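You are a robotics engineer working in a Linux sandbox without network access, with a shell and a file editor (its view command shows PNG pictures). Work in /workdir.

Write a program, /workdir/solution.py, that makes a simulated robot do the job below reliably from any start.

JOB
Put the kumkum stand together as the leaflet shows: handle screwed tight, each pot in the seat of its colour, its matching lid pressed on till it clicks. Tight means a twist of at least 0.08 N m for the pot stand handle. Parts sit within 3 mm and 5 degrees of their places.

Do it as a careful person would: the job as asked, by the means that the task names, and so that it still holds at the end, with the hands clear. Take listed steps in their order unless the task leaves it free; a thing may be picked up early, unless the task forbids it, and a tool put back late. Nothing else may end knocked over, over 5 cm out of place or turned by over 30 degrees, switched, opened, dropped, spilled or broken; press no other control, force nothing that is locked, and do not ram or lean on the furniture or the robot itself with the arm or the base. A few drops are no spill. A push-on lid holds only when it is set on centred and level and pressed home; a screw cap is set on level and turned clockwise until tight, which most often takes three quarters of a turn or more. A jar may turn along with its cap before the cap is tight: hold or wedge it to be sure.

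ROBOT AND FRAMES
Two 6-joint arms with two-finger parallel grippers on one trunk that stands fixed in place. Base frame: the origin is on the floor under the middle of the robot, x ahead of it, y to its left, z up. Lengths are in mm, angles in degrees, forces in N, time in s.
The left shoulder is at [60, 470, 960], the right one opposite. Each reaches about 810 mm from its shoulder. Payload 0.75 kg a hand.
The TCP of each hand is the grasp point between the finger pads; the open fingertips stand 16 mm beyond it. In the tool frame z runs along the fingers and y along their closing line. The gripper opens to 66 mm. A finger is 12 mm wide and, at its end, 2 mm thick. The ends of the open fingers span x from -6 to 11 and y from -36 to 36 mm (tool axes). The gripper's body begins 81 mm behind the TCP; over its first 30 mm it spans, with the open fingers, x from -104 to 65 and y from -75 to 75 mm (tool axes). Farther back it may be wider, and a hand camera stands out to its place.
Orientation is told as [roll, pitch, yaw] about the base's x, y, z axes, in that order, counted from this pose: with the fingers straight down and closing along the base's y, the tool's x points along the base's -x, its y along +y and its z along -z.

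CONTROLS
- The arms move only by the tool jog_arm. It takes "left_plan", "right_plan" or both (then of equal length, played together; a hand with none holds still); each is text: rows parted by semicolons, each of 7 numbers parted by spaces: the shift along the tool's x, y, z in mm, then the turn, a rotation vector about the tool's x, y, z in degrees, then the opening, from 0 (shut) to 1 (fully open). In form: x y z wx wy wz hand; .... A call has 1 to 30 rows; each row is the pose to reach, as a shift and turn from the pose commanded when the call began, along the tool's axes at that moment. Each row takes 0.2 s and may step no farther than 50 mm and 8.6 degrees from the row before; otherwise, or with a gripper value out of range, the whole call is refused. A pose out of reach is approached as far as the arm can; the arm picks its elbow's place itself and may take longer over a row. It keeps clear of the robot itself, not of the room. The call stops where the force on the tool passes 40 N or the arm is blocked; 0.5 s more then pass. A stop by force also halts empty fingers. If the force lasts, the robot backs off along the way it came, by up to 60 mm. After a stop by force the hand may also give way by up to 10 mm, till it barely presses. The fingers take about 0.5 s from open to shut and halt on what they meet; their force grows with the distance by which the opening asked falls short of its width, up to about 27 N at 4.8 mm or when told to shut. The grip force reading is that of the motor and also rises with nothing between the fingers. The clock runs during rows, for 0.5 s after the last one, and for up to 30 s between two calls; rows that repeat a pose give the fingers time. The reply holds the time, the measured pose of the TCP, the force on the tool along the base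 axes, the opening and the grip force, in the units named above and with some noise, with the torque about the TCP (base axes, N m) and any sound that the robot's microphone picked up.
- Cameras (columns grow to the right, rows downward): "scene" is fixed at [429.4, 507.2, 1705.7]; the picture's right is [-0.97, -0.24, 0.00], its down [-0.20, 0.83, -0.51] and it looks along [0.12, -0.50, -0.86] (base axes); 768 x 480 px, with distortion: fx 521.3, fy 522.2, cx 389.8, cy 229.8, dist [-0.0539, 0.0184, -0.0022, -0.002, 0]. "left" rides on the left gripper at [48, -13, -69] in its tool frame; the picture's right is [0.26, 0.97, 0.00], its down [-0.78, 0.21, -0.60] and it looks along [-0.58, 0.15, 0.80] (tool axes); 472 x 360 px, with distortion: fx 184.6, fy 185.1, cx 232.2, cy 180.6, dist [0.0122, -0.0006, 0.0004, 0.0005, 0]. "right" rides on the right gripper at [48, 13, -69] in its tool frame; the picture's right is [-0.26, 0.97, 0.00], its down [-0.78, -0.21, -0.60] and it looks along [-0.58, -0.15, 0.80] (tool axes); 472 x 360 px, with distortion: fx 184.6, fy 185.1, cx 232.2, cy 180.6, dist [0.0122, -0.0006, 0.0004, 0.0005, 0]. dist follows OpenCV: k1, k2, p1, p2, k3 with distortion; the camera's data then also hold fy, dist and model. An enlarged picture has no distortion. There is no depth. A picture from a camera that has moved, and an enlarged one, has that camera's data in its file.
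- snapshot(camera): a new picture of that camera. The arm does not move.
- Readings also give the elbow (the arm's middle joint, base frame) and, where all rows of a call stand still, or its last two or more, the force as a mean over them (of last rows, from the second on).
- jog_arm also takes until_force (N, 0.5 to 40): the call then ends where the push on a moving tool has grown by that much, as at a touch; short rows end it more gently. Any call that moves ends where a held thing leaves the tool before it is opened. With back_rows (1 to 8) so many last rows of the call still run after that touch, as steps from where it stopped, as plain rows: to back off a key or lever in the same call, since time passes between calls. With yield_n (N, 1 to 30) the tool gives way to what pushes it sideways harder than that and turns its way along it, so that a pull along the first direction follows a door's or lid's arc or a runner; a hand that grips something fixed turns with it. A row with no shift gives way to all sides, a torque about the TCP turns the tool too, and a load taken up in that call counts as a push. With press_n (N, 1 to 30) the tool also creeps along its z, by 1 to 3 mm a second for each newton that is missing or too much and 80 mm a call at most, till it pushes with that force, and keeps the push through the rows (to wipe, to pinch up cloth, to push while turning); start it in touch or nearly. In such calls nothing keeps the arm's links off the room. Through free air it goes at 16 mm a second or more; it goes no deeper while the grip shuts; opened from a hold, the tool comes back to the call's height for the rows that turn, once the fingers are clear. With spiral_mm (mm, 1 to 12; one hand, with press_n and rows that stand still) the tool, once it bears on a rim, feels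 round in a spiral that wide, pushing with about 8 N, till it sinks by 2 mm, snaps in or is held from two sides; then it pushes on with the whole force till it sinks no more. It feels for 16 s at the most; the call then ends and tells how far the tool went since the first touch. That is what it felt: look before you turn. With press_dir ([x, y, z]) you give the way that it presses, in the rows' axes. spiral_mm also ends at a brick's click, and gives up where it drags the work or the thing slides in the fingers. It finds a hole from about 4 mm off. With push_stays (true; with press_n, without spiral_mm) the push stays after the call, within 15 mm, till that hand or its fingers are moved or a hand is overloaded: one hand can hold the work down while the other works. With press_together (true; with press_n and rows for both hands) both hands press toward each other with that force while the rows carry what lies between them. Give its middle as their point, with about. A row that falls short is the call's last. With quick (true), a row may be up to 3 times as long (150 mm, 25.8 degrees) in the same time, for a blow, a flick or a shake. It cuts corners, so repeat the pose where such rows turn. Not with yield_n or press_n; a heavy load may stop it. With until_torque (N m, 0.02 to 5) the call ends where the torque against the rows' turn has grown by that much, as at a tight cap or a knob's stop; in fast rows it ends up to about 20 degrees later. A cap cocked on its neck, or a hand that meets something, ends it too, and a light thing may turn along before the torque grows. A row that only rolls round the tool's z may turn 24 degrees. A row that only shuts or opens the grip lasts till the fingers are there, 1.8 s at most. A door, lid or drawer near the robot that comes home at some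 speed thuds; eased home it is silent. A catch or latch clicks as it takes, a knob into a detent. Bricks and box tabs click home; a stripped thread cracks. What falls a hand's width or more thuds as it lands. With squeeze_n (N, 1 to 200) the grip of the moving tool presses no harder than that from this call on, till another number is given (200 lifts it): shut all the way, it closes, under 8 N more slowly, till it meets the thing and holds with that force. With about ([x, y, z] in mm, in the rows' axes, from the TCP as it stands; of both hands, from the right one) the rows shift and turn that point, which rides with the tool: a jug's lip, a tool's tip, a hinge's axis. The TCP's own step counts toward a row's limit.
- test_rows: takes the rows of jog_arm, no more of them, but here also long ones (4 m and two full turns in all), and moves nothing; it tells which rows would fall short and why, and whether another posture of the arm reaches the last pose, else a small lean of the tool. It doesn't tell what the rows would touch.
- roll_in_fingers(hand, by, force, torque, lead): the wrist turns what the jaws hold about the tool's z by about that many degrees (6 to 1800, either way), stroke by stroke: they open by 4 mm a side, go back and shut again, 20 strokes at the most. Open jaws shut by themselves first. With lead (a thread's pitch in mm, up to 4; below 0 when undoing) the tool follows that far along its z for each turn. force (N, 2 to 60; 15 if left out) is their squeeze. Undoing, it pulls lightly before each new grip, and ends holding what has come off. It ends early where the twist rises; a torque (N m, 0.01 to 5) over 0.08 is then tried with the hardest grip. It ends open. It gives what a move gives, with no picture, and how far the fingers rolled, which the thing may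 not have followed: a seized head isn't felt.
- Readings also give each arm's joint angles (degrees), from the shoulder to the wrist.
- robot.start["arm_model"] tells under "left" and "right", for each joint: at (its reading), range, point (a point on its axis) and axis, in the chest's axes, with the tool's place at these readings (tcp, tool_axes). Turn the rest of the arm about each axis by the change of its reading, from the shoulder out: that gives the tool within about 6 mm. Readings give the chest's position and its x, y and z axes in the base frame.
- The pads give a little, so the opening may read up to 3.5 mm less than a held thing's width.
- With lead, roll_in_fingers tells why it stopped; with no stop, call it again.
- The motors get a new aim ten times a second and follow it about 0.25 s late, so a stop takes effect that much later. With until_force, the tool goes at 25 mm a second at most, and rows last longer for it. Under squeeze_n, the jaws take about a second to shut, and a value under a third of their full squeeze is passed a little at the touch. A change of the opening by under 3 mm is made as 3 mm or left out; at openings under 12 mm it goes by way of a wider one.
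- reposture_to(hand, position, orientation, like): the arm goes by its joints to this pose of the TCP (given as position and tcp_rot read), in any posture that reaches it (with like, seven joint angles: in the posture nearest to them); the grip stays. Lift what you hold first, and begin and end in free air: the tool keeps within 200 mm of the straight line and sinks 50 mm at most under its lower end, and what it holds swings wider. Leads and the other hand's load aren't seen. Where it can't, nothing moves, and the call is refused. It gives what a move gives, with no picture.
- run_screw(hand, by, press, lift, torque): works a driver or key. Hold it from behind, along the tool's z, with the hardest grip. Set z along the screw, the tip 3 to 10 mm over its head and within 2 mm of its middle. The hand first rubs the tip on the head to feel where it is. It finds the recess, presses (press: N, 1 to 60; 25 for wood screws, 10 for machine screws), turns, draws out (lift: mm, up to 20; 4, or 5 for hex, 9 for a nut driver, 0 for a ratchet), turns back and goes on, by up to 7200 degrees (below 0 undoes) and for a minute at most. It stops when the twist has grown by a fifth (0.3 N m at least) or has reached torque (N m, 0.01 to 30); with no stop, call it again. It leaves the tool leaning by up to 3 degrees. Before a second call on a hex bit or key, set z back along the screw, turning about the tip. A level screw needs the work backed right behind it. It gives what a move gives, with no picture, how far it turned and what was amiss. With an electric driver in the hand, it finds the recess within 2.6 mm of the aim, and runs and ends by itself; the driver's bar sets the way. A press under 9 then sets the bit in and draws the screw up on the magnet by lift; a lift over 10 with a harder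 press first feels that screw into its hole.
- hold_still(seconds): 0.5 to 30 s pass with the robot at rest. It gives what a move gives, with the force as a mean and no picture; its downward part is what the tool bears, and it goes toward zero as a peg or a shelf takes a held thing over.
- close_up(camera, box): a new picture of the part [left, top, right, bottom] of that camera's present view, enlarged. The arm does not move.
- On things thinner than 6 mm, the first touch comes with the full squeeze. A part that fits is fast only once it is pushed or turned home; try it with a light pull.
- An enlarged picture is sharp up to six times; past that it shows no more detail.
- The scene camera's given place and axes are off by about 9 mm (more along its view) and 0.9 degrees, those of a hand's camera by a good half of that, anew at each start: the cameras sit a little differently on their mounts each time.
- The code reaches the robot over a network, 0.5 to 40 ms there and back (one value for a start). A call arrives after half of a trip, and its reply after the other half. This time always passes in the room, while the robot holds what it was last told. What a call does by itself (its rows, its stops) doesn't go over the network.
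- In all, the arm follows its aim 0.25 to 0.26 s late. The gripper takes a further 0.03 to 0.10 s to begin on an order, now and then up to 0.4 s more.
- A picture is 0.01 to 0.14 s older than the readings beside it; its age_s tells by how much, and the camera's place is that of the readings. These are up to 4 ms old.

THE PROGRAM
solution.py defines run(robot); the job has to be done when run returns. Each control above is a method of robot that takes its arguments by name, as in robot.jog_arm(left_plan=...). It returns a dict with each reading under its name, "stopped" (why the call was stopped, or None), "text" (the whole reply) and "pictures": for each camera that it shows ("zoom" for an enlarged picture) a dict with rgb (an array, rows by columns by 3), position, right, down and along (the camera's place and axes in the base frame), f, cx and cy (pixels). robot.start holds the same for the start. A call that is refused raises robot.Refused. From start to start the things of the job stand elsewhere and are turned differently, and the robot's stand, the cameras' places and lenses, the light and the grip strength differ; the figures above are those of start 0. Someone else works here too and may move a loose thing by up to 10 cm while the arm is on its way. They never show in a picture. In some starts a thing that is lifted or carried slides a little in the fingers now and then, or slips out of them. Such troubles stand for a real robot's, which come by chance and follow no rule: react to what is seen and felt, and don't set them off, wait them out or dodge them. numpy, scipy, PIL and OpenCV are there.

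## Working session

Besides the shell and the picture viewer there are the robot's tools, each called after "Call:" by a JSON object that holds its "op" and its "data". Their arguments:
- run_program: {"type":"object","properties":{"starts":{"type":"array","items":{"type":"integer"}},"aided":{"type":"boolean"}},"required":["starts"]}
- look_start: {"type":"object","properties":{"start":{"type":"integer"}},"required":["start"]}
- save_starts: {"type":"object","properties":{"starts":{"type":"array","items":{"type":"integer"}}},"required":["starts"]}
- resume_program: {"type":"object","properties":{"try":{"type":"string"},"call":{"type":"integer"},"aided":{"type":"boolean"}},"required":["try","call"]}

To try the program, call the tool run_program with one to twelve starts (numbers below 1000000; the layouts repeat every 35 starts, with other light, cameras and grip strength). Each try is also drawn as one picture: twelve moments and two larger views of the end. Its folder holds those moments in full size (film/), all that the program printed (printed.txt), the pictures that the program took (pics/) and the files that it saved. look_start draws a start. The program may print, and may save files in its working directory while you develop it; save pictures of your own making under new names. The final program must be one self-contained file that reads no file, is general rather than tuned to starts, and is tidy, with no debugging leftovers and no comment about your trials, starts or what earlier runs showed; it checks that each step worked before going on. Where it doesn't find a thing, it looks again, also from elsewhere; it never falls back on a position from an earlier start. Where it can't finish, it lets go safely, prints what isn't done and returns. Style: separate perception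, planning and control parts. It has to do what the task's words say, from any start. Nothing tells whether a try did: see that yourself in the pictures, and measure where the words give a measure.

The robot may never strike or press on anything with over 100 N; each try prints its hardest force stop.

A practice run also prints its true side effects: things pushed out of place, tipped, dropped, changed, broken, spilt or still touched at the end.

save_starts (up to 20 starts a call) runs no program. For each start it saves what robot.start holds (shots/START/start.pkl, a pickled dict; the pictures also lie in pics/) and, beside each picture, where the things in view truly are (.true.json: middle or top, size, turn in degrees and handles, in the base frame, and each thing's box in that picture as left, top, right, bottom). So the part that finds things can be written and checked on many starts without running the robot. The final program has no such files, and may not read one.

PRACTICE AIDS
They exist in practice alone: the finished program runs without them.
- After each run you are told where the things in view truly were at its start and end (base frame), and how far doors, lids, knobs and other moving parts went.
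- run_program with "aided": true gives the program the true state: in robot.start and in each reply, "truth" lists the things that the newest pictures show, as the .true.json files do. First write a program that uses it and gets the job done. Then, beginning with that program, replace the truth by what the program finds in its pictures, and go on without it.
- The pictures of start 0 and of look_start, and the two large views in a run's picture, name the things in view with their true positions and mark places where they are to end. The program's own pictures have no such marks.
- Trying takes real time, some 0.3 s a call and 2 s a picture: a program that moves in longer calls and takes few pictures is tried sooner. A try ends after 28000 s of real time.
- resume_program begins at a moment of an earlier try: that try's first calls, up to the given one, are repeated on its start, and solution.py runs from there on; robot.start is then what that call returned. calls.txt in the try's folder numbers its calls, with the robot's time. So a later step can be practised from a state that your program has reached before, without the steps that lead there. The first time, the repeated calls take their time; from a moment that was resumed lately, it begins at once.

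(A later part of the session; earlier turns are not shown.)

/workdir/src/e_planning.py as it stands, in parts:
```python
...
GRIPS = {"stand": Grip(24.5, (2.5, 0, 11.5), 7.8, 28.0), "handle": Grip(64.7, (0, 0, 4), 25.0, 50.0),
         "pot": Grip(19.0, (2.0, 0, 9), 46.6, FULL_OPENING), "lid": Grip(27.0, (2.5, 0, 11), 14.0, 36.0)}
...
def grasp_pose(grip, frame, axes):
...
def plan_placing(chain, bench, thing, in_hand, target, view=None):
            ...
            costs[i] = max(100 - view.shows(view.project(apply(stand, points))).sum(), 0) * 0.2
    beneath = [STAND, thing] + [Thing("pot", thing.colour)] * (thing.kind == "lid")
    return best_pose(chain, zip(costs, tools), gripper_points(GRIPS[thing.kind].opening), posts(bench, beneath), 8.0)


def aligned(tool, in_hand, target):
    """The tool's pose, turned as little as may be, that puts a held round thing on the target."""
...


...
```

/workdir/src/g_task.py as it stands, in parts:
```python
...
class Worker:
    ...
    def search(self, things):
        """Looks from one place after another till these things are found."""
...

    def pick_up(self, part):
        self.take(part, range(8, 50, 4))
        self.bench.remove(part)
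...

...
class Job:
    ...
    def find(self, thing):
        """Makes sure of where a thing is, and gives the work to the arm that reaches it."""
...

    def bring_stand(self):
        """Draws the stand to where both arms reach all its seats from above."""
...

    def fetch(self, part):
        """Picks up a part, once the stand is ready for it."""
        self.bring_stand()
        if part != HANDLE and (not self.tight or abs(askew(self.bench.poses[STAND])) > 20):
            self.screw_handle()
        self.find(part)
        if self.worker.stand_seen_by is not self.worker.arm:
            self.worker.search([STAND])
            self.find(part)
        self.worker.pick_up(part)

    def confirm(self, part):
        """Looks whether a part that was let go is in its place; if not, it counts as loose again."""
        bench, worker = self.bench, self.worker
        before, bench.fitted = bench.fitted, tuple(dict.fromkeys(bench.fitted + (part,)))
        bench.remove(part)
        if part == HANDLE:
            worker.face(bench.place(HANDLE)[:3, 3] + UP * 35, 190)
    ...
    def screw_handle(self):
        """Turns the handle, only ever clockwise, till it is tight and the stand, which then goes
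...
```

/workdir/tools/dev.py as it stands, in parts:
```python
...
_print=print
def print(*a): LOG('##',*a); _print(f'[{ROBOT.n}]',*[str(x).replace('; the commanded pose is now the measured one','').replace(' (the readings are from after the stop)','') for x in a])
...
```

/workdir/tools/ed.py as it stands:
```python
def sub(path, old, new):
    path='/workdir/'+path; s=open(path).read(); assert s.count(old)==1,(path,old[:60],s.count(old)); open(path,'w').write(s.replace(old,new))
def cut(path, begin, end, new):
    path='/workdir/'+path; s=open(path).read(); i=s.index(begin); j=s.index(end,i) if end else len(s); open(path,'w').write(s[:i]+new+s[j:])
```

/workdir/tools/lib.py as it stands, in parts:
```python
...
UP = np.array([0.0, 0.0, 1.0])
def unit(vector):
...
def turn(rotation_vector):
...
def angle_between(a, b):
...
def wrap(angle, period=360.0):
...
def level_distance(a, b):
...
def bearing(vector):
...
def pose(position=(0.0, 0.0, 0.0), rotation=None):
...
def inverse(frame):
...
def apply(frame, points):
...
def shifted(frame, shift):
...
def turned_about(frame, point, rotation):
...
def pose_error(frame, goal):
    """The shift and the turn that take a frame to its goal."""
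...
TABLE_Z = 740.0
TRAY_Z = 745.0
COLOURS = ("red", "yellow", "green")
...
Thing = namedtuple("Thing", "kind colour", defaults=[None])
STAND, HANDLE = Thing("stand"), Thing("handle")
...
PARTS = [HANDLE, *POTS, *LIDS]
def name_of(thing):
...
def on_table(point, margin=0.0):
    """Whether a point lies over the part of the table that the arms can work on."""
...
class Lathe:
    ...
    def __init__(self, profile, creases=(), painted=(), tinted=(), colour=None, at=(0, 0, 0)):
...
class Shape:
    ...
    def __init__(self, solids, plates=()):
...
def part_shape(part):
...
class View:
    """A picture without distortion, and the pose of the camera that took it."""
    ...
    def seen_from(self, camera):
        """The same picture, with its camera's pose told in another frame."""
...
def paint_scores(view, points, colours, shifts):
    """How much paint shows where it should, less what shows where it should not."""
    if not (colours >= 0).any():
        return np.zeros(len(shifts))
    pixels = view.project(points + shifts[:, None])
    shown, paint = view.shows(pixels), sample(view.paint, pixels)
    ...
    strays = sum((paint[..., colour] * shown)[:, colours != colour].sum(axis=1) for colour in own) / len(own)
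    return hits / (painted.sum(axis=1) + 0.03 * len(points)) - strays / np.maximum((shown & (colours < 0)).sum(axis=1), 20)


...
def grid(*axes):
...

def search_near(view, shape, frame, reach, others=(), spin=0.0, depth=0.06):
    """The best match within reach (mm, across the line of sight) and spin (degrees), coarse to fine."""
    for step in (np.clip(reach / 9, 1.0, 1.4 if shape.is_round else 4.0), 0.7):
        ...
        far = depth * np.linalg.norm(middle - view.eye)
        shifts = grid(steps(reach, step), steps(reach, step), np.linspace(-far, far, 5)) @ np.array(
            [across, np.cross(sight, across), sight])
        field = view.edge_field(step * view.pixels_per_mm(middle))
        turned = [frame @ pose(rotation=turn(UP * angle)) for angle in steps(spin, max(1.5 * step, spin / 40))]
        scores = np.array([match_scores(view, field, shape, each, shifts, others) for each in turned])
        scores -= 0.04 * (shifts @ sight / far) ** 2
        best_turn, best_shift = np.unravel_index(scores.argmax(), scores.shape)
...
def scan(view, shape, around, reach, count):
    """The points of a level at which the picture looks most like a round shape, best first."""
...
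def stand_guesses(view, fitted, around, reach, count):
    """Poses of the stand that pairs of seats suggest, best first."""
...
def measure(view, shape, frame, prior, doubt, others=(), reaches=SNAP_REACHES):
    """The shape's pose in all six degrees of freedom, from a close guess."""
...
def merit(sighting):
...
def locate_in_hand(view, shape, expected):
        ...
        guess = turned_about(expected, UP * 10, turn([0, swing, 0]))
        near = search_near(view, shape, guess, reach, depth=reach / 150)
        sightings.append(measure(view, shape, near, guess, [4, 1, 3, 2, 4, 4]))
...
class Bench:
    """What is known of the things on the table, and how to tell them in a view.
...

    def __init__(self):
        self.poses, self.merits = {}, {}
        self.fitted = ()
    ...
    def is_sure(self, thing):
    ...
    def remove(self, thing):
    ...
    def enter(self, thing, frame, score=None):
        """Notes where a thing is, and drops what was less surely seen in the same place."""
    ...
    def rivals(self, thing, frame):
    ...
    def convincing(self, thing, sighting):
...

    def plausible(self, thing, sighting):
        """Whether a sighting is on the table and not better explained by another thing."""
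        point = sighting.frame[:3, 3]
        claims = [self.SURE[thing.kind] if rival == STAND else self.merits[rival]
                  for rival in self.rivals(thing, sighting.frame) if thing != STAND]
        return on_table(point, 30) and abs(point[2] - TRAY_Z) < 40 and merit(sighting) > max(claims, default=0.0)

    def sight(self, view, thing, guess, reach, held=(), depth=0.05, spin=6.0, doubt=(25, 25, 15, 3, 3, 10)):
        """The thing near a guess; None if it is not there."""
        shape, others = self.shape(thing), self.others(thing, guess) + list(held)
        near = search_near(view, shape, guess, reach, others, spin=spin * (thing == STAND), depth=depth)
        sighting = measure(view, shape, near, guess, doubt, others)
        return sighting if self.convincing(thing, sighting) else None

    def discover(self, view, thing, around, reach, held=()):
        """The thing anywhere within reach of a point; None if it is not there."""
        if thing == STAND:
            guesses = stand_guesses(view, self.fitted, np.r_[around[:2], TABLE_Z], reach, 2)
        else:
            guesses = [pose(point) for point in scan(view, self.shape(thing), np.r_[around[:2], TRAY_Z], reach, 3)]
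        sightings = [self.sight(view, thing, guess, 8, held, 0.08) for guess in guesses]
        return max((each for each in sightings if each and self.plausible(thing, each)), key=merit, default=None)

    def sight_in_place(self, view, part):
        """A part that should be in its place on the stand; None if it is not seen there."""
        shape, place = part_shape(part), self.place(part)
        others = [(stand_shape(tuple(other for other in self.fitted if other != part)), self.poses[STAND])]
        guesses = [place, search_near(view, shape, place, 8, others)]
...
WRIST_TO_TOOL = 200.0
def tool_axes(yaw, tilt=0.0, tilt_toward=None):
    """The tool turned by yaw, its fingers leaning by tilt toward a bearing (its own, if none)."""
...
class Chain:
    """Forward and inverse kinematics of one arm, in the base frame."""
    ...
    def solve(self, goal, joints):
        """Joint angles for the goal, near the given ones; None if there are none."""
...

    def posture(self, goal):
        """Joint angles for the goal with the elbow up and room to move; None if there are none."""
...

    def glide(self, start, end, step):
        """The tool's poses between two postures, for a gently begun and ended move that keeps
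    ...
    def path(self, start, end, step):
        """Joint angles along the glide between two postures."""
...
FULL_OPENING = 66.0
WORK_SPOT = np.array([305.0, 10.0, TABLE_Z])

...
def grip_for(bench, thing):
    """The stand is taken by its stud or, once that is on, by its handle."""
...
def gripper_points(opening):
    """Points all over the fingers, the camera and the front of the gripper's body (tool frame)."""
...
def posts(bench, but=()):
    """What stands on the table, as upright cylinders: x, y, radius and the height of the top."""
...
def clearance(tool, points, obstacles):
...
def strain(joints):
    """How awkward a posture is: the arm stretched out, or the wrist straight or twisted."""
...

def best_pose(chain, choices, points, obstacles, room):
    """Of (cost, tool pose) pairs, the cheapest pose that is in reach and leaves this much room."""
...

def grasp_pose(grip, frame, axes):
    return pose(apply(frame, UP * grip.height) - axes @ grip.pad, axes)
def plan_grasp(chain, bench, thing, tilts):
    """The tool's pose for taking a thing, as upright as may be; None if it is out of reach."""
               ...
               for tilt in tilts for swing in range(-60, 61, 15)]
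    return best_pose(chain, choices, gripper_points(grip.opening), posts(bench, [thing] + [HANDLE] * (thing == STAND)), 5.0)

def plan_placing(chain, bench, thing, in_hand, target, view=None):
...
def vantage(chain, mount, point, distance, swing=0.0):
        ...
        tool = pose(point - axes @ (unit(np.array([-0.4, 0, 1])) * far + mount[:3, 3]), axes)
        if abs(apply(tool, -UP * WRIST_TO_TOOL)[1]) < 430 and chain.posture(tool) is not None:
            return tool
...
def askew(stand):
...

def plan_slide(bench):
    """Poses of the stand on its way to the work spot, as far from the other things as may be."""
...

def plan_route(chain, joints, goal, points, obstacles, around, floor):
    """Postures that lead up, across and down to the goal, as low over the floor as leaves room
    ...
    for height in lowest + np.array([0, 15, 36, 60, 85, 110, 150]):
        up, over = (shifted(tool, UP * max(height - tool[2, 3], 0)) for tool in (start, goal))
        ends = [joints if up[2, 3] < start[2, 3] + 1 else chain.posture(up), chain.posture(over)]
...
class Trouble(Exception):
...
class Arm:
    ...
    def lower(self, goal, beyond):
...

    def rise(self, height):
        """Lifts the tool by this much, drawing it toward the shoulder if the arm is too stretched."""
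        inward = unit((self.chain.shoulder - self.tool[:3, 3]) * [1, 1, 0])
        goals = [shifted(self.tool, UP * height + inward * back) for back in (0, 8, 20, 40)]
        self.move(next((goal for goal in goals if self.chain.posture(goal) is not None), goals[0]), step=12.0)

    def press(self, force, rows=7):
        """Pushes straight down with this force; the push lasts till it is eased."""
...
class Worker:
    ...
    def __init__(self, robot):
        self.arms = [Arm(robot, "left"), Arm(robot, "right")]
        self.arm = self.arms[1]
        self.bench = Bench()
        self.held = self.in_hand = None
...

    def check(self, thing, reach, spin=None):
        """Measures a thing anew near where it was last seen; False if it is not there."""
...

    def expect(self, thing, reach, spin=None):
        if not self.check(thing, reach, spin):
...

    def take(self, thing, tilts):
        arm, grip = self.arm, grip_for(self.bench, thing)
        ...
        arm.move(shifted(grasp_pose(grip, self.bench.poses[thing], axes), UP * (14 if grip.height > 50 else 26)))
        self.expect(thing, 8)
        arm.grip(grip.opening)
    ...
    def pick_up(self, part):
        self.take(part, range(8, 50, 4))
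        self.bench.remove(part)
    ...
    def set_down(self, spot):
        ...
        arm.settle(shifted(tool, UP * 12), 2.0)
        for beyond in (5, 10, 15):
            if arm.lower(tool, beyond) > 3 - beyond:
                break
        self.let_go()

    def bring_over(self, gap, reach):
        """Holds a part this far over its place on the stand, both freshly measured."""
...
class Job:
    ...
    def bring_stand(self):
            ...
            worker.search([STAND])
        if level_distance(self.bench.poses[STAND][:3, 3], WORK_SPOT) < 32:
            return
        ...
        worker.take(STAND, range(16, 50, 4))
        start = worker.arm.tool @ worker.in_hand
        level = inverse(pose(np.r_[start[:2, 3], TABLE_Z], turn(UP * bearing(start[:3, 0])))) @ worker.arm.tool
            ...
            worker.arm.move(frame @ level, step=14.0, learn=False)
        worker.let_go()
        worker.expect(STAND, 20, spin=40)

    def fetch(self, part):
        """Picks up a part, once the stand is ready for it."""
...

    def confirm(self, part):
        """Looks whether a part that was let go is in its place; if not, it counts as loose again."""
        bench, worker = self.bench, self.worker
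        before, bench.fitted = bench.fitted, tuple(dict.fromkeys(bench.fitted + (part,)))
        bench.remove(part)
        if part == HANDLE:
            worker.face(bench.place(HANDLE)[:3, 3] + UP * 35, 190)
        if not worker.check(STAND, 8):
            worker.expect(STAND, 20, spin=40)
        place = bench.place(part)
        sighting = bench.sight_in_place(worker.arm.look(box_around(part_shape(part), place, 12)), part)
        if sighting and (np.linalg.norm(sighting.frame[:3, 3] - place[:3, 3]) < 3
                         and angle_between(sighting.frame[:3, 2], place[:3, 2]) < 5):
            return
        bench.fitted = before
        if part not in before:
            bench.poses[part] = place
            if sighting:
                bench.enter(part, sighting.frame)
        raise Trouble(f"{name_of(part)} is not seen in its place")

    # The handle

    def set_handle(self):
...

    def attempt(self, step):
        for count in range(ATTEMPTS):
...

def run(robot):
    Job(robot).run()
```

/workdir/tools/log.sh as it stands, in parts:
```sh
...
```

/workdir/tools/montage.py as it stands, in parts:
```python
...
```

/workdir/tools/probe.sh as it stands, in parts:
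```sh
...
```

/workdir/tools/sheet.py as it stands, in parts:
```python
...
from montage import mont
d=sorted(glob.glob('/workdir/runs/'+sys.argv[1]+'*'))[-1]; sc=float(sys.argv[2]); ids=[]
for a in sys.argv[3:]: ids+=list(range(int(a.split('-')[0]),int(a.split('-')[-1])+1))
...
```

```bash
cd /workdir/tools; python - <<'E'
from ed import *
g='src/g_task.py'; p='src/e_planning.py'; v='src/c_vision.py'; k='src/d_kinematics.py'; f='src/f_control.py'
# vision
sub(v,"    return hits / (painted.sum(axis=1) + 0.03 * len(points)) - strays / np.maximum((shown & (colours < 0)).sum(axis=1), 20)",
"""    unknown = 0.03 * len(points)
    return ((hits + 0.25 * unknown) / (painted.sum(axis=1) + unknown)
            - strays / np.maximum((shown & (colours < 0)).sum(axis=1), 20))""")
sub(v,'''    if not (colours >= 0).any():
        return np.zeros(len(shifts))
    pixels''','''    if not (colours >= 0).any():
        return np.full(len(shifts), 0.25)
    pixels''')
sub(v,'''def search_near(view, shape, frame, reach, others=(), spin=0.0, depth=0.06):
    """The best match within reach (mm, across the line of sight) and spin (degrees), coarse to fine."""''',
'''def search_near(view, shape, frame, reach, others=(), spin=0.0, depth=0.06, level=True):
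    """The best match within reach (mm, across the line of sight) and spin (degrees), coarse to fine.
    With level, the shape is expected to have kept its height rather than its distance."""''')
sub(v,'''        shifts = grid(steps(reach, step), steps(reach, step), np.linspace(-far, far, 5)) @ np.array(
            [across, np.cross(sight, across), sight])
''','''        sideways = np.array([across, np.cross(sight, across)])
        sideways -= level * np.outer(sideways[:, 2], sight) / min(sight[2], -0.5)
        amounts = grid(steps(reach, step), steps(reach, step), np.linspace(-far, far, 5))
        shifts = amounts @ np.vstack([sideways, sight])
''')
sub(v,"(shifts @ sight / far) ** 2","(amounts[:, 2] / far) ** 2")
sub(v,"depth=reach / 150)","depth=reach / 150, level=False)")
cut(v,'    LEAST = ','    def __init__(self):\n        self.poses','''    LEAST = {"stand": (0.45, 0.15), "handle": (0.5, 0.0), "pot": (0.45, 0.15), "lid": (0.55, 0.3)}
    SURE = {"stand": 0.85, "handle": 0.77, "pot": 0.9, "lid": 1.05}
    OUTLINE = {"stand": 800, "handle": 180, "pot": 260, "lid": 160}

''')
cut(v,'    def plausible','    def sight_in_place','''    def plausible(self, thing, sighting):
        """Whether a new sighting is on the table, shows most of the thing, and is not better
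        explained by another thing."""
        point = sighting.frame[:3, 3]
        claims = [self.SURE[thing.kind] if rival == STAND else self.merits[rival]
                  for rival in self.rivals(thing, sighting.frame) if thing != STAND]
        return (on_table(point, 30) and abs(point[2] - TRAY_Z) < 40 and sighting.length > self.OUTLINE[thing.kind]
                and merit(sighting) > max(claims, default=0.0))

    def sight(self, view, thing, guess, reach, held=(), depth=0.06, spin=6.0, doubt=(25, 25, 15, 3, 3, 10)):
        """The best match of a thing near a guess."""
        shape, others = self.shape(thing), self.others(thing, guess) + list(held)
        near = search_near(view, shape, guess, reach, others, spin=spin * (thing == STAND), depth=depth)
        return measure(view, shape, near, guess, doubt, others)

    def candidates(self, view, thing, around, reach, held=()):
        """Poses within reach of a point at which a wide view may show the thing, best first."""
        if thing == STAND:
            guesses = stand_guesses(view, self.fitted, np.r_[around[:2], TABLE_Z], reach, 2)
        else:
            guesses = [pose(point) for point in scan(view, self.shape(thing), np.r_[around[:2], TRAY_Z], reach, 4)]
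        support, paint = self.LEAST[thing.kind]
        sightings = sorted((self.sight(view, thing, guess, 8, held, 0.08) for guess in guesses), key=merit, reverse=True)
        return [each.frame for each in sightings
                if each.support > 0.7 * support and each.paint > paint and self.plausible(thing, each)][:2]

''')
# kinematics
cut(k,'    def posture','    def glide','''    def posture(self, goal, spare=0.0):
        """Joint angles for the goal with the elbow up, and with about this much reach to spare;
        None if there are none."""
        wrist = apply(goal, -UP * WRIST_TO_TOOL) - self.shoulder
        if not 230 + spare < np.linalg.norm(wrist) < 595 - spare:
            return None
        roll = wrap(bearing(wrist) - bearing(goal[:3, 1]) + 90)
        joints = self.solve(goal, [self.waist_sign * bearing(wrist), 25, 75, 0, 70, self.roll_sign * roll])
        if joints is None:
            return None
        joints[5] = wrap(joints[5])
        room = min((joints - self.limits[:, 0]).min(), (self.limits[:, 1] - joints).min())
        return joints if room > 3 + spare / 5 and abs(joints[3]) < 80 and joints[4] > 10 + spare / 2 else None

    def raised(self, tool, height):
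        """The tool lifted by this much, and leaning back toward the shoulder if it has to."""
        tool = shifted(tool, UP * height)
        axis = np.cross(unit((tool[:3, 3] - self.shoulder) * [1, 1, 0]), UP)
        leaning = (turned_about(tool, tool[:3, 3], turn(axis * lean)) for lean in (0, 4, 8, 14, 20, -8))
        return next((each for each in leaning if self.posture(each) is not None), tool)

''')
cut(f,'    def rise','    def press','''    def rise(self, height):
        self.move(self.chain.raised(self.tool, height), step=12.0)

''')
# planning
sub(p,'WORK_SPOT = ','SPARE = 16.0\nWORK_SPOT = ')
cut(p,'def best_pose','def grasp_pose','''def best_pose(chain, choices, points, obstacles, room, shifts=(UP * 50,)):
    """Of (cost, tool pose) pairs, the cheapest pose that leaves this much room and is well in
    reach, also when shifted."""
    best, lowest = None, np.inf
    for cost, tool in sorted(choices, key=lambda choice: choice[0]):
        free = clearance(tool, points, obstacles) if cost < lowest else 0.0
        cost += max(18 - free, 0)
        joints = chain.posture(tool, SPARE) if free > room and cost < lowest else None
        if joints is not None and cost + strain(joints) < lowest:
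            if all(chain.posture(shifted(tool, shift), SPARE) is not None for shift in shifts):
                best, lowest = tool, cost + strain(joints)
    return best


''')
sub(p,'''    return best_pose(chain, choices, gripper_points(grip.opening), posts(bench, [thing] + [HANDLE] * (thing == STAND)), 5.0)''',
'''    points = gripper_points(grip.opening)
    if thing == STAND:
        return best_pose(chain, choices, points, posts(bench, [STAND, HANDLE]), 5.0, (UP * 50, WORK_SPOT - frame[:3, 3]))
    return best_pose(chain, choices, points, posts(bench, [thing]), 5.0)''')
sub(p,"< 430 and chain.posture(tool) is not None","< 430 and chain.posture(tool, SPARE) is not None")
cut(p,'def plan_slide','def plan_route','''def plan_slide(chain, bench, tool):
    """Poses of the tool that draw the held stand to the work spot, clear of the other things."""
    first = np.r_[bench.poses[STAND][:2, 3], TABLE_Z]
    others = posts(bench, [STAND, *bench.fitted])[:, :2]

    def cost(way):
        total = 0.0
        for a, b in zip(way, way[1:]):
            gaps = np.linalg.norm(np.linspace(a, b, 20)[:, None, :2] - others, axis=2).min(axis=1)
            total += np.linalg.norm(b - a) * (1 + np.mean(np.maximum(175 - gaps, 0) ** 2) / 100)
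        return total

    ways = [[first, WORK_SPOT]] + [[first, WORK_SPOT + [45, y, 0], WORK_SPOT] for y in range(-120, 121, 15)]
    for way in sorted(ways, key=cost):
        tools = [shifted(tool, point - first) for point in way[1:]]
        if all(chain.posture(each) is not None for each in tools):
            break
    return tools


''')
sub(p,"        up, over = (shifted(tool, UP * max(height - tool[2, 3], 0)) for tool in (start, goal))","        up, over = (chain.raised(tool, max(height - tool[2, 3], 0)) for tool in (start, goal))")
# task
cut(g,'    def check(self','    def expect','''    def zoom_on(self, thing, frame, reach, spin=None):
        """Measures a thing near a pose in an enlarged picture; None if it is not there."""
        view = self.arm.look(box_around(self.bench.shape(thing), frame, reach + 4))
        sighting = self.bench.sight(view, thing, frame, reach, self.load(), spin=spin or reach / 2,
                                    doubt=(25, 25, 15, 3, 3, 10) if reach > 9 else (6, 6, 2, 0.8, 0.8, spin or 2))
        return sighting if self.bench.convincing(thing, sighting) else None

    def check(self, thing, reach, spin=None):
        """Measures a thing anew near where it was last seen; False if it is not there."""
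        sighting = self.zoom_on(thing, self.bench.poses[thing], reach, spin)
        if sighting:
            self.record(thing, sighting)
        return bool(sighting)

''')
cut(g,'        arm = self.arm\n        view = arm.look(point','    def search','''        arm, bench = self.arm, self.bench
        view = arm.look(point + grid([-130, 130], [-150, 150], [0, 70]))
        for thing in things:
            for frame in bench.candidates(view.seen_from(arm.tool @ arm.mount), thing, point, 190, self.load()):
                sighting = None if bench.is_sure(thing) else self.zoom_on(thing, frame, 10)
                if sighting and bench.plausible(thing, sighting) and merit(sighting) > bench.merits.get(thing, 0.0):
                    self.record(thing, sighting)

''')
cut(g,'    def take(self','        self.expect(thing, 8)','''    def grasp_for(self, thing, tilts):
        tool = plan_grasp(self.arm.chain, self.bench, thing, tilts)
        if tool is None:
            self.bench.doubt(thing)
            raise Trouble(f"{name_of(thing)} is out of reach")
        return tool

    def take(self, thing, tilts):
        """Comes down on a thing, measuring it twice on the way, and grips it."""
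        arm, grip = self.arm, grip_for(self.bench, thing)
        tool = self.grasp_for(thing, tilts)
        aslant = unit(tool[:3, 0] * [1, 1, 0]) * (60 if thing == HANDLE else 0)
        self.travel(shifted(tool, UP * 55 + aslant))
        arm.grip(FULL_OPENING)
        self.expect(thing, 30)
        tool = self.grasp_for(thing, tilts)
        axes = tool[:3, :3]
        arm.move(shifted(tool, UP * (14 if grip.height > 50 else 26)), step=15.0)
''')
sub(g,"self.take(part, range(8, 50, 4))","self.take(part, range(12, 50, 4))")
cut(g,'        start = worker.arm.tool @ worker.in_hand','        worker.let_go()\n        worker.expect(STAND, 20','''        for tool in plan_slide(worker.arm.chain, self.bench, shifted(worker.arm.tool, -UP * 3)):
            worker.arm.move(tool, step=14.0, learn=False)
''')
sub(g,"worker.expect(STAND, 20, spin=40)\n\n    def fetch","worker.expect(STAND, 15, spin=60)\n\n    def fetch")
sub(g,"WORK_SPOT) < 32:","WORK_SPOT) < 40:")
cut(g,'    def confirm','    # The handle','''    def confirm(self, part):
        """Looks whether a part that was let go is in its place; if not, it counts as loose again."""
        bench, worker = self.bench, self.worker
        before, bench.fitted = bench.fitted, tuple(dict.fromkeys(bench.fitted + (part,)))
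        bench.remove(part)
        for swing in [None] * (part != HANDLE) + [0.0, 35.0]:
            if swing is not None:
                worker.face(bench.place(part)[:3, 3] + UP * 25, 190, swing)
            if not worker.check(STAND, 8):
                worker.expect(STAND, 20, spin=40)
            place = bench.place(part)
            sighting = bench.sight_in_place(worker.arm.look(box_around(part_shape(part), place, 12)), part)
            if sighting and (np.linalg.norm(sighting.frame[:3, 3] - place[:3, 3]) < 3
                             and angle_between(sighting.frame[:3, 2], place[:3, 2]) < 5):
                return
        bench.fitted = before
        if part not in before:
            bench.poses[part] = place
            if sighting:
                bench.enter(part, sighting.frame)
        raise Trouble(f"{name_of(part)} is not seen in its place")

''')
cut(g,'    def attempt','def run(robot)','''    def attempt(self, step, attempts=ATTEMPTS):
        """Does a step, beginning anew with a free hand after each trouble. Returns whether it worked."""
        for count in range(attempts):
            try:
                if count:
                    self.worker.free_hand()
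                step()
                return True
            except (Trouble, self.robot.Refused) as trouble:
                print(f"Trouble: {trouble}")
        return False

    def run(self):
        steps = self.steps()
        for number, (_, step) in enumerate(steps):
            if not self.attempt(step):
                if not self.attempt(self.worker.free_hand, 2):
                    self.attempt(self.worker.leave_here, 1)
                self.attempt(self.worker.park, 2)
                print("Not done: " + "; ".join(name for name, _ in steps[number:]))
                return
        print("The kumkum stand is put together.")


''')
sub(g,'''    def bring_over''','''    def leave_here(self):
        """Lowers what is held onto whatever is under it, and lets go."""
        if self.held:
            self.touch_down(shifted(self.arm.tool, UP * (TABLE_Z - (self.arm.tool @ self.in_hand)[2, 3])))

    def bring_over''')
sub(g,'''        for beyond in (5, 10, 15):
            if arm.lower(tool, beyond) > 3 - beyond:
                break
        self.let_go()
''','''        self.touch_down(tool)

    def touch_down(self, tool):
        """Sinks step by step toward a pose till the held part is borne, and lets go."""
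        for above in np.arange(self.arm.tool[2, 3] - tool[2, 3] - 6, -20, -6):
            if self.arm.lower(tool, -above) > above + 5:
                break
        self.let_go()
''')
E
cd ..; tools/probe.sh tools/none.py; python tools/smoke.py; cat > tools/t_plan.py <<'E'
import pickle,json,glob,sys
sys.path.insert(0,'/workdir/tools')
from lib import *
rng=np.random.default_rng(0); bad=0; T={}
names={'three-seat pot stand':STAND,'pot stand handle':HANDLE,**{f'{c} powder pot':Thing('pot',c) for c in COLOURS},**{f'{c} pot lid':Thing('lid',c) for c in COLOURS}}
for i in range(35):
    d=pickle.load(open(f'/workdir/shots/{i}/start.pkl','rb')); C=[Chain(d,s) for s in('left','right')]; b=Bench()
    for f in glob.glob(f'/workdir/shots/{i}/**/*.true.json',recursive=True):
        j=json.load(open(f)); j=j if isinstance(j,list) else next(v for v in j.values() if isinstance(v,list))
        for t in j:
            n=t.get('name') or t.get('what')
            if n in names:
                m=np.array(t['middle'],float)+[12,0,0]
                b.enter(names[n],pose([m[0]-13,m[1],740]) if names[n]==STAND else pose([m[0],m[1],745]))
    for th in [STAND]+PARTS:
        if th not in b.poses: continue
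        c=min(C,key=lambda c:level_distance(c.shoulder,b.poses[th][:3,3]))
        g=plan_grasp(c,b,th,range(16 if th==STAND else 12,50,4))
        if g is None: print(i,th,'no grasp',b.poses[th][:3,3]); 
        else: T.setdefault(th.kind,[]).append(round(angle_between(g[:3,2],-UP)))
        if th==STAND:
            if g is not None: assert all(c.posture(t) is not None for t in plan_slide(c,b,g))
            b.enter(STAND,pose(WORK_SPOT+np.r_[rng.uniform(-20,20,2),0],turn(UP*(rng.uniform(-14,14)+120*rng.integers(3))))); continue
        ih=inverse(g)@b.poses[th]; b.remove(th)
        if STAND in b.poses and plan_placing(c,b,th,ih,b.place(th)) is None: print(i,th,'no placing',T[th.kind][-1],b.place(th)[:3,3].round())
        b.fitted+=(th,)*(STAND in b.poses)
print({k:(min(v),max(v),len(v)) for k,v in T.items()})
E
python tools/t_plan.py 2>&1 | tail -20
```

```text
unbound set()
Traceback (most recent call last):
  File "/workdir/tools/t_plan.py", line 13, in <module>
    m=np.array(t['middle'],float)+[12,0,0]
               ~^^^^^^^^^^
KeyError: 'middle'first jog ok
```

```bash
cd /workdir; head -c 330 $(ls shots/0/pics/*scene*.true.json) | tr -d ' \n'; echo; sed -i "s/np.array(t\['middle'\],float)/np.array(next(v for k,v in t.items() if 'middle' in k),float)/" tools/t_plan.py; python tools/t_plan.py 2>&1 | tail -20
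```

```text
{"time_s":0.0,"things":[{"name":"three-seatpotstand","centre":[553.0,32.0,754.0],"size":[154.0,142.0,28.0],"yaw":-115.0,"tilt":0,"foot_top_z":[740.0,768.0],"box":[355,236,420,302]},{"name":"redpowderpot","centre":[536.0,302.0,762.0],"size":[47.0,47.0,35.0],"yaw":-96.0,"tilt":0,"foot_top
Traceback (most recent call last):
  File "/workdir/tools/t_plan.py", line 13, in <module>
    m=np.array(next(v for k,v in t.items() if 'middle' in k),float)+[12,0,0]
               ~~~~^^^^^^^^^^^^^^^^^^^^^^^^^^^^^^^^^^^^^^^^^
StopIteration
```

```bash
cd /workdir; sed -i "s/next(v for k,v in t.items() if 'middle' in k)/t['centre']/" tools/t_plan.py; python tools/t_plan.py 2>&1 | tail -20
```

```text
26 Thing(kind='pot', colour='yellow') no placing 12 [306. -59. 751.]
27 Thing(kind='pot', colour='green') no placing 12 [308. -55. 751.]
32 Thing(kind='pot', colour='yellow') no placing 12 [293. -58. 751.]
33 Thing(kind='pot', colour='red') no placing 12 [304. -57. 751.]
{'stand': (16, 36, 35), 'handle': (12, 12, 35), 'pot': (12, 16, 105), 'lid': (12, 20, 105)}
```

```bash
cd /workdir/tools; python - <<'E'
from ed import *
g='src/g_task.py'; p='src/e_planning.py'
sub(p,'''shifts=(UP * 50,)):
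    """Of (cost, tool pose) pairs, the cheapest pose that leaves this much room and is well in
    reach, also when shifted."""''','''shifts=(UP * 50,), spare=SPARE):
    """Of (cost, tool pose) pairs, the cheapest pose that leaves this much room and has reach to
    spare, also when shifted."""''')
sub(p,"chain.posture(tool, SPARE) if free","chain.posture(tool, spare) if free")
sub(p,"shifted(tool, shift), SPARE)","shifted(tool, shift), spare)")
cut(p,'    beneath = [STAND, thing]','def aligned','''    points = gripper_points(GRIPS[thing.kind].opening)
    obstacles = posts(bench, [STAND, thing, Thing("pot", thing.colour)])
    for room, spare in ((8.0, SPARE), (4.0, SPARE / 3))[:2 if view else 1]:
        tool = best_pose(chain, zip(costs, tools), points, obstacles, room, spare=spare)
        if tool is not None:
            return tool
    return None


def placeable_tilts(chain, bench, part):
    """The leans of the tool with which a part can be held when it is put in its place."""
    def placeable(tilt):
        in_hand = inverse(grasp_pose(GRIPS[part.kind], np.eye(4), tool_axes(0, tilt)))
        return plan_placing(chain, bench, part, in_hand, bench.place(part)) is not None

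    return [tilt for tilt in range(12, 42, 4) if placeable(tilt)]


''')
sub(g,"    def pick_up(self, part):\n        self.take(part, range(12, 50, 4))","    def pick_up(self, part):\n        self.take(part, placeable_tilts(self.arm.chain, self.bench, part) or range(12, 42, 4))")
sub('tools/t_plan.py',"range(16 if th==STAND else 12,50,4))","range(16,50,4) if th==STAND else placeable_tilts(c,b,th) or range(12,42,4))")
sub('tools/t_plan.py',"rng.uniform(-20,20,2),0],turn(UP*(rng.uniform(-14,14)","rng.uniform(-28,28,2),0],turn(UP*(rng.uniform(-20,20)")
sub('tools/t_plan.py',"plan_placing(c,b,th,ih,b.place(th)) is None","plan_placing(c,b,th,ih,b.place(th)) is None and plan_placing(c,b,th,ih,b.place(th),View(d['pictures']['left'],np.eye(4))) is None")
E
cd ..; tools/probe.sh tools/none.py; python tools/t_plan.py 2>&1 | tail
```

```text
26 Thing(kind='pot', colour='yellow') no placing 12 [317. -68. 751.]
27 Thing(kind='pot', colour='green') no placing 12 [320. -62. 751.]
33 Thing(kind='pot', colour='red') no placing 12 [314. -65. 751.]
{'stand': (16, 36, 35), 'handle': (12, 12, 35), 'pot': (12, 24, 105), 'lid': (12, 28, 105)}
```

```bash
cd /workdir/tools; python - <<'E'
from ed import *
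g='src/g_task.py'
sub(g,"    def pick_up(self, part):\n        self.take(part, placeable_tilts(self.arm.chain, self.bench, part) or range(12, 42, 4))","    def pick_up(self, part, tilts):\n        self.take(part, tilts)")
sub(g,"def bring_stand(self):","def bring_stand(self, within=40):")
sub(g,"WORK_SPOT) < 40:","WORK_SPOT) < within:")
cut(g,'    def fetch','    def confirm','''    def fetch(self, part):
        """Picks up a part, once the stand is so placed that the same arm can fit it."""
        worker = self.worker
        for within in (40, 8):
            self.bring_stand(within)
            if part != HANDLE and (not self.tight or abs(askew(self.bench.poses[STAND])) > 20):
                self.screw_handle()
            self.find(part)
            if worker.stand_seen_by is not worker.arm:
                worker.search([STAND])
                self.find(part)
            tilts = placeable_tilts(worker.arm.chain, self.bench, part)
            if tilts:
                return worker.pick_up(part, tilts)
        raise Trouble(f"the place of {name_of(part)} is out of reach")

''')
E
cd ..; tools/probe.sh tools/none.py; python tools/smoke.py
```

```text
unbound set()first jog ok
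```

Call:
{"op": "run_program", "data": {"starts": [2,3,5,6]}}

```text
start 2: the program ran to its end; ended at 735 s after 467 calls; force stops 0; side effects: none; picture: runs/030_start2/film.png
truly, at the start (base frame, mm): three-seat pot stand middle [529.0, -3.0, 754.0], turned -102.0 degrees; red powder pot middle [477.0, 244.0, 762.0], turned -89.0 degrees; yellow powder pot middle [554.0, 246.0, 762.0], turned -89.0 degrees; green powder pot middle [478.0, 154.0, 762.0], turned -89.0 degrees; pot stand handle middle [553.0, -278.0, 791.0], turned -104.0 degrees; red pot lid middle [477.0, -259.0, 763.0], turned -104.0 degrees; yellow pot lid middle [500.0, -172.0, 763.0], turned -104.0 degrees; green pot lid middle [575.0, -191.0, 763.0], turned -104.0 degrees; pot lid tray middle [525.0, -225.0, 748.0], turned -104.0 degrees; powder pot tray middle [515.0, 200.0, 746.0], turned -89.0 degrees
truly, at the end (base frame, mm): three-seat pot stand middle [316.0, -2.0, 754.0], turned 153.0 degrees; red powder pot middle [375.0, 12.0, 768.0], turned 154.0 degrees; yellow powder pot middle [294.0, 54.0, 768.0], turned -126.0 degrees; green powder pot middle [298.0, -37.0, 768.0], turned -24.0 degrees; pot stand handle middle [323.0, 10.0, 803.0], turned -124.0 degrees; red pot lid middle [375.0, 12.0, 797.0], turned -4.0 degrees; yellow pot lid middle [294.0, 54.0, 797.0], turned -20.0 degrees; green pot lid middle [298.0, -37.0, 797.0], turned -73.0 degrees; pot lid tray middle [524.0, -225.0, 748.0], turned -105.0 degrees; powder pot tray middle [515.0, 200.0, 746.0], turned -89.0 degrees
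[44] Trouble: the right arm stopped: stopped in row 12 (right hand): the held thing left the tool
[61] Trouble: the right arm stopped: stopped in row 15 (right hand): the held thing left the tool
[467] The kumkum stand is put together.
[467] real 725

start 3: the program ran to its end; ended at 586 s after 352 calls; force stops 0; side effects: none; picture: runs/030_start3/film.png
truly, at the start (base frame, mm): three-seat pot stand middle [539.0, 15.0, 754.0], turned -77.0 degrees; red powder pot middle [474.0, 276.0, 762.0], turned -73.0 degrees; yellow powder pot middle [548.0, 298.0, 762.0], turned -73.0 degrees; green powder pot middle [500.0, 190.0, 762.0], turned -73.0 degrees; pot stand handle middle [545.0, -244.0, 791.0], turned -93.0 degrees; red pot lid middle [467.0, -240.0, 763.0], turned -93.0 degrees; yellow pot lid middle [473.0, -150.0, 763.0], turned -93.0 degrees; green pot lid middle [551.0, -154.0, 763.0], turned -93.0 degrees; pot lid tray middle [508.0, -197.0, 748.0], turned -93.0 degrees; powder pot tray middle [523.0, 244.0, 746.0], turned -73.0 degrees
truly, at the end (base frame, mm): three-seat pot stand middle [322.0, 22.0, 754.0], turned -28.0 degrees; red powder pot middle [474.0, 276.0, 762.0], turned -73.0 degrees; yellow powder pot middle [548.0, 298.0, 762.0], turned -73.0 degrees; green powder pot middle [500.0, 190.0, 762.0], turned -73.0 degrees; pot stand handle middle [520.0, -26.0, 752.0], turned 155.0 degrees; red pot lid middle [467.0, -240.0, 763.0], turned -94.0 degrees; yellow pot lid middle [473.0, -150.0, 763.0], turned -94.0 degrees; green pot lid middle [550.0, -155.0, 763.0], turned -94.0 degrees; powder pot tray middle [523.0, 244.0, 746.0], turned -73.0 degrees; pot lid tray middle [508.0, -197.0, 748.0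], turned -94.0 degrees
[65] Trouble: the left arm stopped: stopped in row 14 (left hand): the held thing left the tool
[84] Trouble: the left arm stopped: stopped in row 17 (left hand): the held thing left the tool
[254] Trouble: the fingers closed to 0.0 mm on the handle
[274] Trouble: the fingers closed to 0.0 mm on the stand
[292] Trouble: the fingers closed to 0.0 mm on the stand
[309] Trouble: the fingers closed to 0.0 mm on the stand
[327] Trouble: the fingers closed to 0.0 mm on the stand
[345] Trouble: the fingers closed to 0.0 mm on the stand
[352] Not done: screw the handle tight; seat the red pot; seat the yellow pot; seat the green pot; press on the green lid; press on the yellow lid; press on the red lid; draw the hands clear
[352] real 547

start 5: the program ran to its end; ended at 673 s after 438 calls; force stops 0; side effects: none; picture: runs/030_start5/film.png
truly, at the start (base frame, mm): three-seat pot stand middle [481.0, -32.0, 754.0], turned -88.0 degrees; red powder pot middle [430.0, 235.0, 762.0], turned -83.0 degrees; yellow powder pot middle [507.0, 245.0, 762.0], turned -83.0 degrees; green powder pot middle [441.0, 146.0, 762.0], turned -83.0 degrees; pot stand handle middle [531.0, -295.0, 791.0], turned -89.0 degrees; red pot lid middle [453.0, -296.0, 763.0], turned -89.0 degrees; yellow pot lid middle [452.0, -206.0, 763.0], turned -89.0 degrees; green pot lid middle [530.0, -205.0, 763.0], turned -89.0 degrees; powder pot tray middle [473.0, 196.0, 746.0], turned -83.0 degrees; pot lid tray middle [491.0, -250.0, 748.0], turned -89.0 degrees
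truly, at the end (base frame, mm): three-seat pot stand middle [323.0, 4.0, 754.0], turned -84.0 degrees; red powder pot middle [278.0, 46.0, 768.0], turned -129.0 degrees; yellow powder pot middle [288.0, -46.0, 768.0], turned -22.0 degrees; green powder pot middle [362.0, 9.0, 768.0], turned 174.0 degrees; pot stand handle middle [309.0, 3.0, 803.0], turned -45.0 degrees; red pot lid middle [278.0, 46.0, 797.0], turned -136.0 degrees; yellow pot lid middle [288.0, -46.0, 797.0], turned -68.0 degrees; green pot lid middle [362.0, 9.0, 797.0], turned -106.0 degrees; pot lid tray middle [490.0, -251.0, 748.0], turned -89.0 degrees; powder pot tray middle [473.0, 196.0, 746.0], turned -83.0 degrees
[37] Trouble: the right arm stopped: stopped in row 15 (right hand): the held thing left the tool
[438] The kumkum stand is put together.
[438] real 656

start 6: the program ran to its end; ended at 742 s after 469 calls; force stops 0; side effects: none; picture: runs/030_start6/film.png
truly, at the start (base frame, mm): three-seat pot stand middle [533.0, 13.0, 754.0], turned -98.0 degrees; red powder pot middle [486.0, 310.0, 762.0], turned -99.0 degrees; yellow powder pot middle [563.0, 298.0, 762.0], turned -99.0 degrees; green powder pot middle [472.0, 222.0, 762.0], turned -99.0 degrees; pot stand handle middle [563.0, -256.0, 791.0], turned -96.0 degrees; red pot lid middle [486.0, -247.0, 763.0], turned -96.0 degrees; yellow pot lid middle [496.0, -158.0, 763.0], turned -96.0 degrees; green pot lid middle [573.0, -166.0, 763.0], turned -96.0 degrees; powder pot tray middle [517.0, 260.0, 746.0], turned -99.0 degrees; pot lid tray middle [528.0, -207.0, 748.0], turned -96.0 degrees
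truly, at the end (base frame, mm): three-seat pot stand middle [308.0, 17.0, 754.0], turned -88.0 degrees; red powder pot middle [267.0, 61.0, 768.0], turned -103.0 degrees; yellow powder pot middle [270.0, -31.0, 768.0], turned -56.0 degrees; green powder pot middle [348.0, 18.0, 768.0], turned 144.0 degrees; pot stand handle middle [295.0, 16.0, 803.0], turned -62.0 degrees; red pot lid middle [267.0, 61.0, 797.0], turned -150.0 degrees; yellow pot lid middle [270.0, -31.0, 797.0], turned -78.0 degrees; green pot lid middle [348.0, 18.0, 797.0], turned 17.0 degrees; powder pot tray middle [517.0, 260.0, 746.0], turned -99.0 degrees; pot lid tray middle [528.0, -207.0, 748.0], turned -97.0 degrees
[48] Trouble: the left arm stopped: stopped in row 22 (left hand): the held thing left the tool
[469] The kumkum stand is put together.
[469] real 738
```

```bash
cd /workdir; W=125 tools/log.sh 030_start3 108 256 "route|survey|> bring|settle|twist|\] m[0-9]+ stand s0.[6-9]|  grip [3-6]" | grep -vE "> (park|let_go)" | head -60
```

```text
[110] grip 23.9 27.5
[112] m101 None r12 s0.52 p0.25 l224 at [10.8 1.1 70.3] d [-0.7 1. 2.9 -0.2 0.2 0.2]
[112] m102 None r12 s0.62 p0.25 l218 at [11.5 1.7 67.6] d [-0.1 1.6 0.2 -1.2 -0.2 1. ]
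[112] m103 None r12 s0.40 p0.25 l238 at [16.6 0.8 64.6] d [-6.7 0.8 0.9 0. -3.4 -0.1]
[112] m104 None r12 s0.38 p0.25 l187 at [-7. -1.2 68.8] d [-6.4 -1.2 0.3 0.3 -1.4 0. ]
[112] m105 None r12 s0.34 p0.25 l194 at [38. 2.8 58.3] d [4.1 2.7 0.7 0.2 -0.2 -0.6]
[112] m106 None r12 s0.27 p0.25 l173 at [-17.7 -5.4 62. ] d [-5. -5.5 -5.1 -0.8 -0.1 -0.7]
[112] > offer 
[116] m107 None r12 s0.85 p0.25 l220 at [11.5 1.9 67.2] d [-0. 0.2 -0.3 -0.3 -0.1 0.2]
[117] record the stand 1.06 [355.1 4.8 740.6] 63
[122] m109 None r12 s0.80 p0.25 l220 at [11.6 1.9 67.4] d [0.1 0. 0.1 -0. 0.2 0.1]
[123] record the stand 1.10 [355.3 4.3 740.5] 63
[126] lower beyond -9.0 rest 8.5 err [1.1 -0. -8.5 -0.4 -0.2 0.2]
[127] lower beyond 4.0 rest 3.8 err [0.9 -0.4 -3.8 -0.9 0.1 0.2]
[131] > screw_handle 
[131] > take the stand
[131] grasp (([354.7, 3. , 825.7]), 16, ([58.1, 39.2, 78. , 0. , 46.8, -0.1]))
[134] m111 stand s0.56 p0.77 l1372 at [353.8 3.2 740.2] d [-1.5 -1.1 -0.3 -0.1 0.4 -0.7]
[134] record the stand 0.94 [354.3 3. 740.1] 62
[134] grasp (([354.1, 1.9, 825.4]), 16, ([58. , 39. , 78.5, 0. , 46.6, -0.1]))
[136] m112 stand s0.56 p0.78 l1414 at [354. 3.7 740.1] d [-0.2 0.7 -0. 0.5 -0.2 0.2]
[136] record the stand 0.95 [354.1 2.9 740. ] 63
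[143] grip 23.9 27.7
[149] m113 stand s0.57 p0.80 l1320 at [324.8 2.2 740.3] d [-0.1 -0.2 0.2 0.1 0.7 -3.1]
[149] record the stand 0.97 [324.5 1.7 740.2] 58
[149] > take the stand
[149] grasp (([324.2, 1.1, 825.6]), 0, ([60.7, 46.1, 63.4, 0. , 70.6, -0. ]))
[152] m114 stand s0.53 p0.81 l1710 at [327.9 -2.5 741.1] d [3.4 -4.2 0.9 -2.1 0. -0.6]
[152] record the stand 0.94 [327.5 -1. 740.8] 57
[152] grasp (([327.3, 1. , 826.2]), 0, ([60.4, 46.4, 62.7, 0. , 71. , 0.1]))
[154] m115 stand s0.53 p0.81 l1570 at [327.2 0.6 740.8] d [-0.3 1.7 -0. 0.5 -0.4 0.1]
[154] record the stand 0.93 [326.4 2. 740.5] 58
[159] grip 23.9 28.1
[168] m116 stand s0.57 p0.69 l906 at [326.4 3.1 740.1] d [-0. 1.1 -0.4 -1.2 1.1 0. ]
[168] record the stand 0.91 [327.1 5.4 740.2] 58
[173] grip 23.9 28.2
[173] grip_handle ((-0.08), (-0.01)) wrist -158
[173] > tighten 
[174] press 9 [330.8 11.3 828.9] [2.78, 3.62, 6.05]
[196] press 1 [336.3 6.3 825.4] [1.72, -1.6, 6.1]
[205] record the stand 0.83 [326.9 6.9 740. ] 58
[210] grip 23.9 27.3
[210] grip_handle ((-0.39), (0.03)) wrist -160
[210] > tighten 
[211] press 9 [331.2 13.5 826.7] [1.86, 2.03, 5.62]
[218] press 1 [334.5 12.4 825.9] [1.3, 0.39, 4.74]
[227] m118 stand s0.57 p0.73 l978 at [327.1 8.5 740.7] d [0.3 1.7 0.7 0.5 0.6 -0.1]
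[227] record the stand 0.94 [327.7 9.9 740.6] 58
[232] grip 23.2 28.2
[232] grip_handle ((0.11), (0.00)) wrist -159
[232] > tighten 
[233] press 9 [329.9 15. 829.3] [-1.78, -4.5, 9.69]
[240] press 1 [322.3 22.4 805.8] [0.44, 0.68, 2.1]
[249] record the stand 0.98 [326.8 9.6 740.2] 58
[254] grip 0.0 22.0
[254] ## Trouble: the fingers closed to 0.0 mm on the handle
[254] > free_hand 
[256] grip 20.1 0.0
```

```bash
cd /workdir/tools; sed -i "s/sys.argv\[1\]+'\*'/sys.argv[1]+('' if '_' in sys.argv[1] else '*')/" sheet.py; python sheet.py 030_start3 0.61 110 111 113 114 116; tools=1; W=120 ./log.sh 030_start3 159 165; grep -B1 -A0 "stopped" ../runs/030_start3/detail.txt | grep stopped | sed -n 3,5p | cut -c1-170
```

```text
[159] grip 23.9 28.1
[163] grip 49.8 0.0
[84] !! stopped stopped in row 17 (left hand): the held thing left the tool; the commanded pose is now the measured one
[84] ## Trouble: the left arm stopped: stopped in row 17 (left hand): the held thing left the tool; the commanded pose is now the measured one
[161] !! stopped stopped in row 10 (right hand): the torque grew by the amount asked; the commanded pose is now the measured one
```

View /workdir/view/a.png

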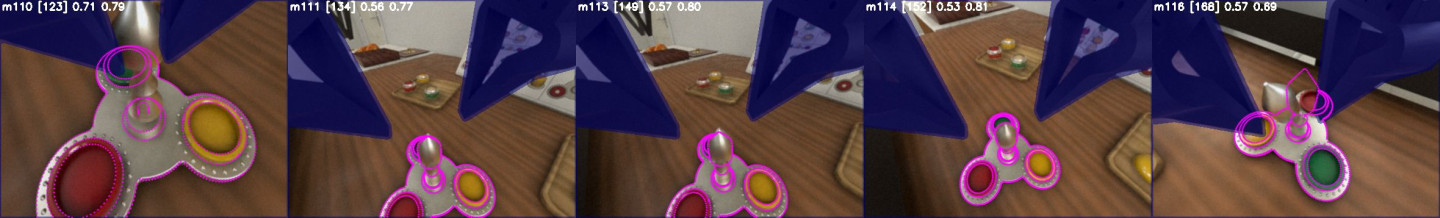

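```bash
cd /workdir; cat > tools/p6.py <<'E'
def lean(j,tag):
    w=j.worker; b=w.bench; pl=b.place(HANDLE)
    s=b.sight_in_place(w.arm.look(box_around(part_shape(HANDLE),pl,12)),HANDLE)
    _print(tag,s and (round(s.support,2),pose_error(pl,s.frame)[:5]))
def probe(j):
    w=j.worker; a=w.arm; b=w.bench
    w.take(STAND,[0]); T=a.tool; _print('grip',pose_error(b.poses[STAND],T)[:3],a.offsets); lean(j,'held')
    a.move(shifted(a.tool,-UP*14),learn=False); _print('low',pose_error(T,a.tool),a.reply['right_mean force']); lean(j,'lowered')
    for k in range(4):
        ok=a.roll(40,14,until_torque=0.06); _print('roll',ok,pose_error(T,a.tool)[:5]); lean(j,'  ')
    j.grip_handle(); lean(j,'regrip')
E
tools/probe.sh tools/p6.py runs/030_start3/ck_2_1.pkl; grep -E "record" runs/030_start3/detail.txt | awk -F'[][]' '$2>=100 && $2<=250' | sed -E 's/.*\[([0-9]+)\].*off/\1/; s/ +/ /g' | tr '\n' ' '
```

```text
101 [ 0. -0. -0.1 -2.8 -0.4 -0.3] 103 [ 0. 0.1 -0. -2.9 -0.7 -0.3] 117 [ 0. 0.2 -0.1 -2.7 -0.6 -0.3] 123 [ 0. 0.3 -0.1 -2.8 -0.4 -0.3] 134 [ 0. 0.3 -0.1 -2.9 -0.5 -0.4] 136 [ 0. 0.3 -0.1 -3. -0.3 -0.4] 149 [ 0. 0.3 -0.1 -3. -0.2 -0.4] 152 [ 0. 0.3 -0.1 -2.8 -0.4 -0.6] 154 [ 0. 0.3 -0.1 -2.5 -0.6 -0.9] 168 [ 0. 0.3 -0.1 -2.4 -1.1 -1. ] 205 [ 0. 0.3 -0.2 -2.1 -1.5 -1.3] 227 [ 0. 0.3 -0.2 -2.1 -1.7 -1.3] 249 [ 0. 0.4 -0.3 -1.9 -1.9 -1.5] call 131
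```

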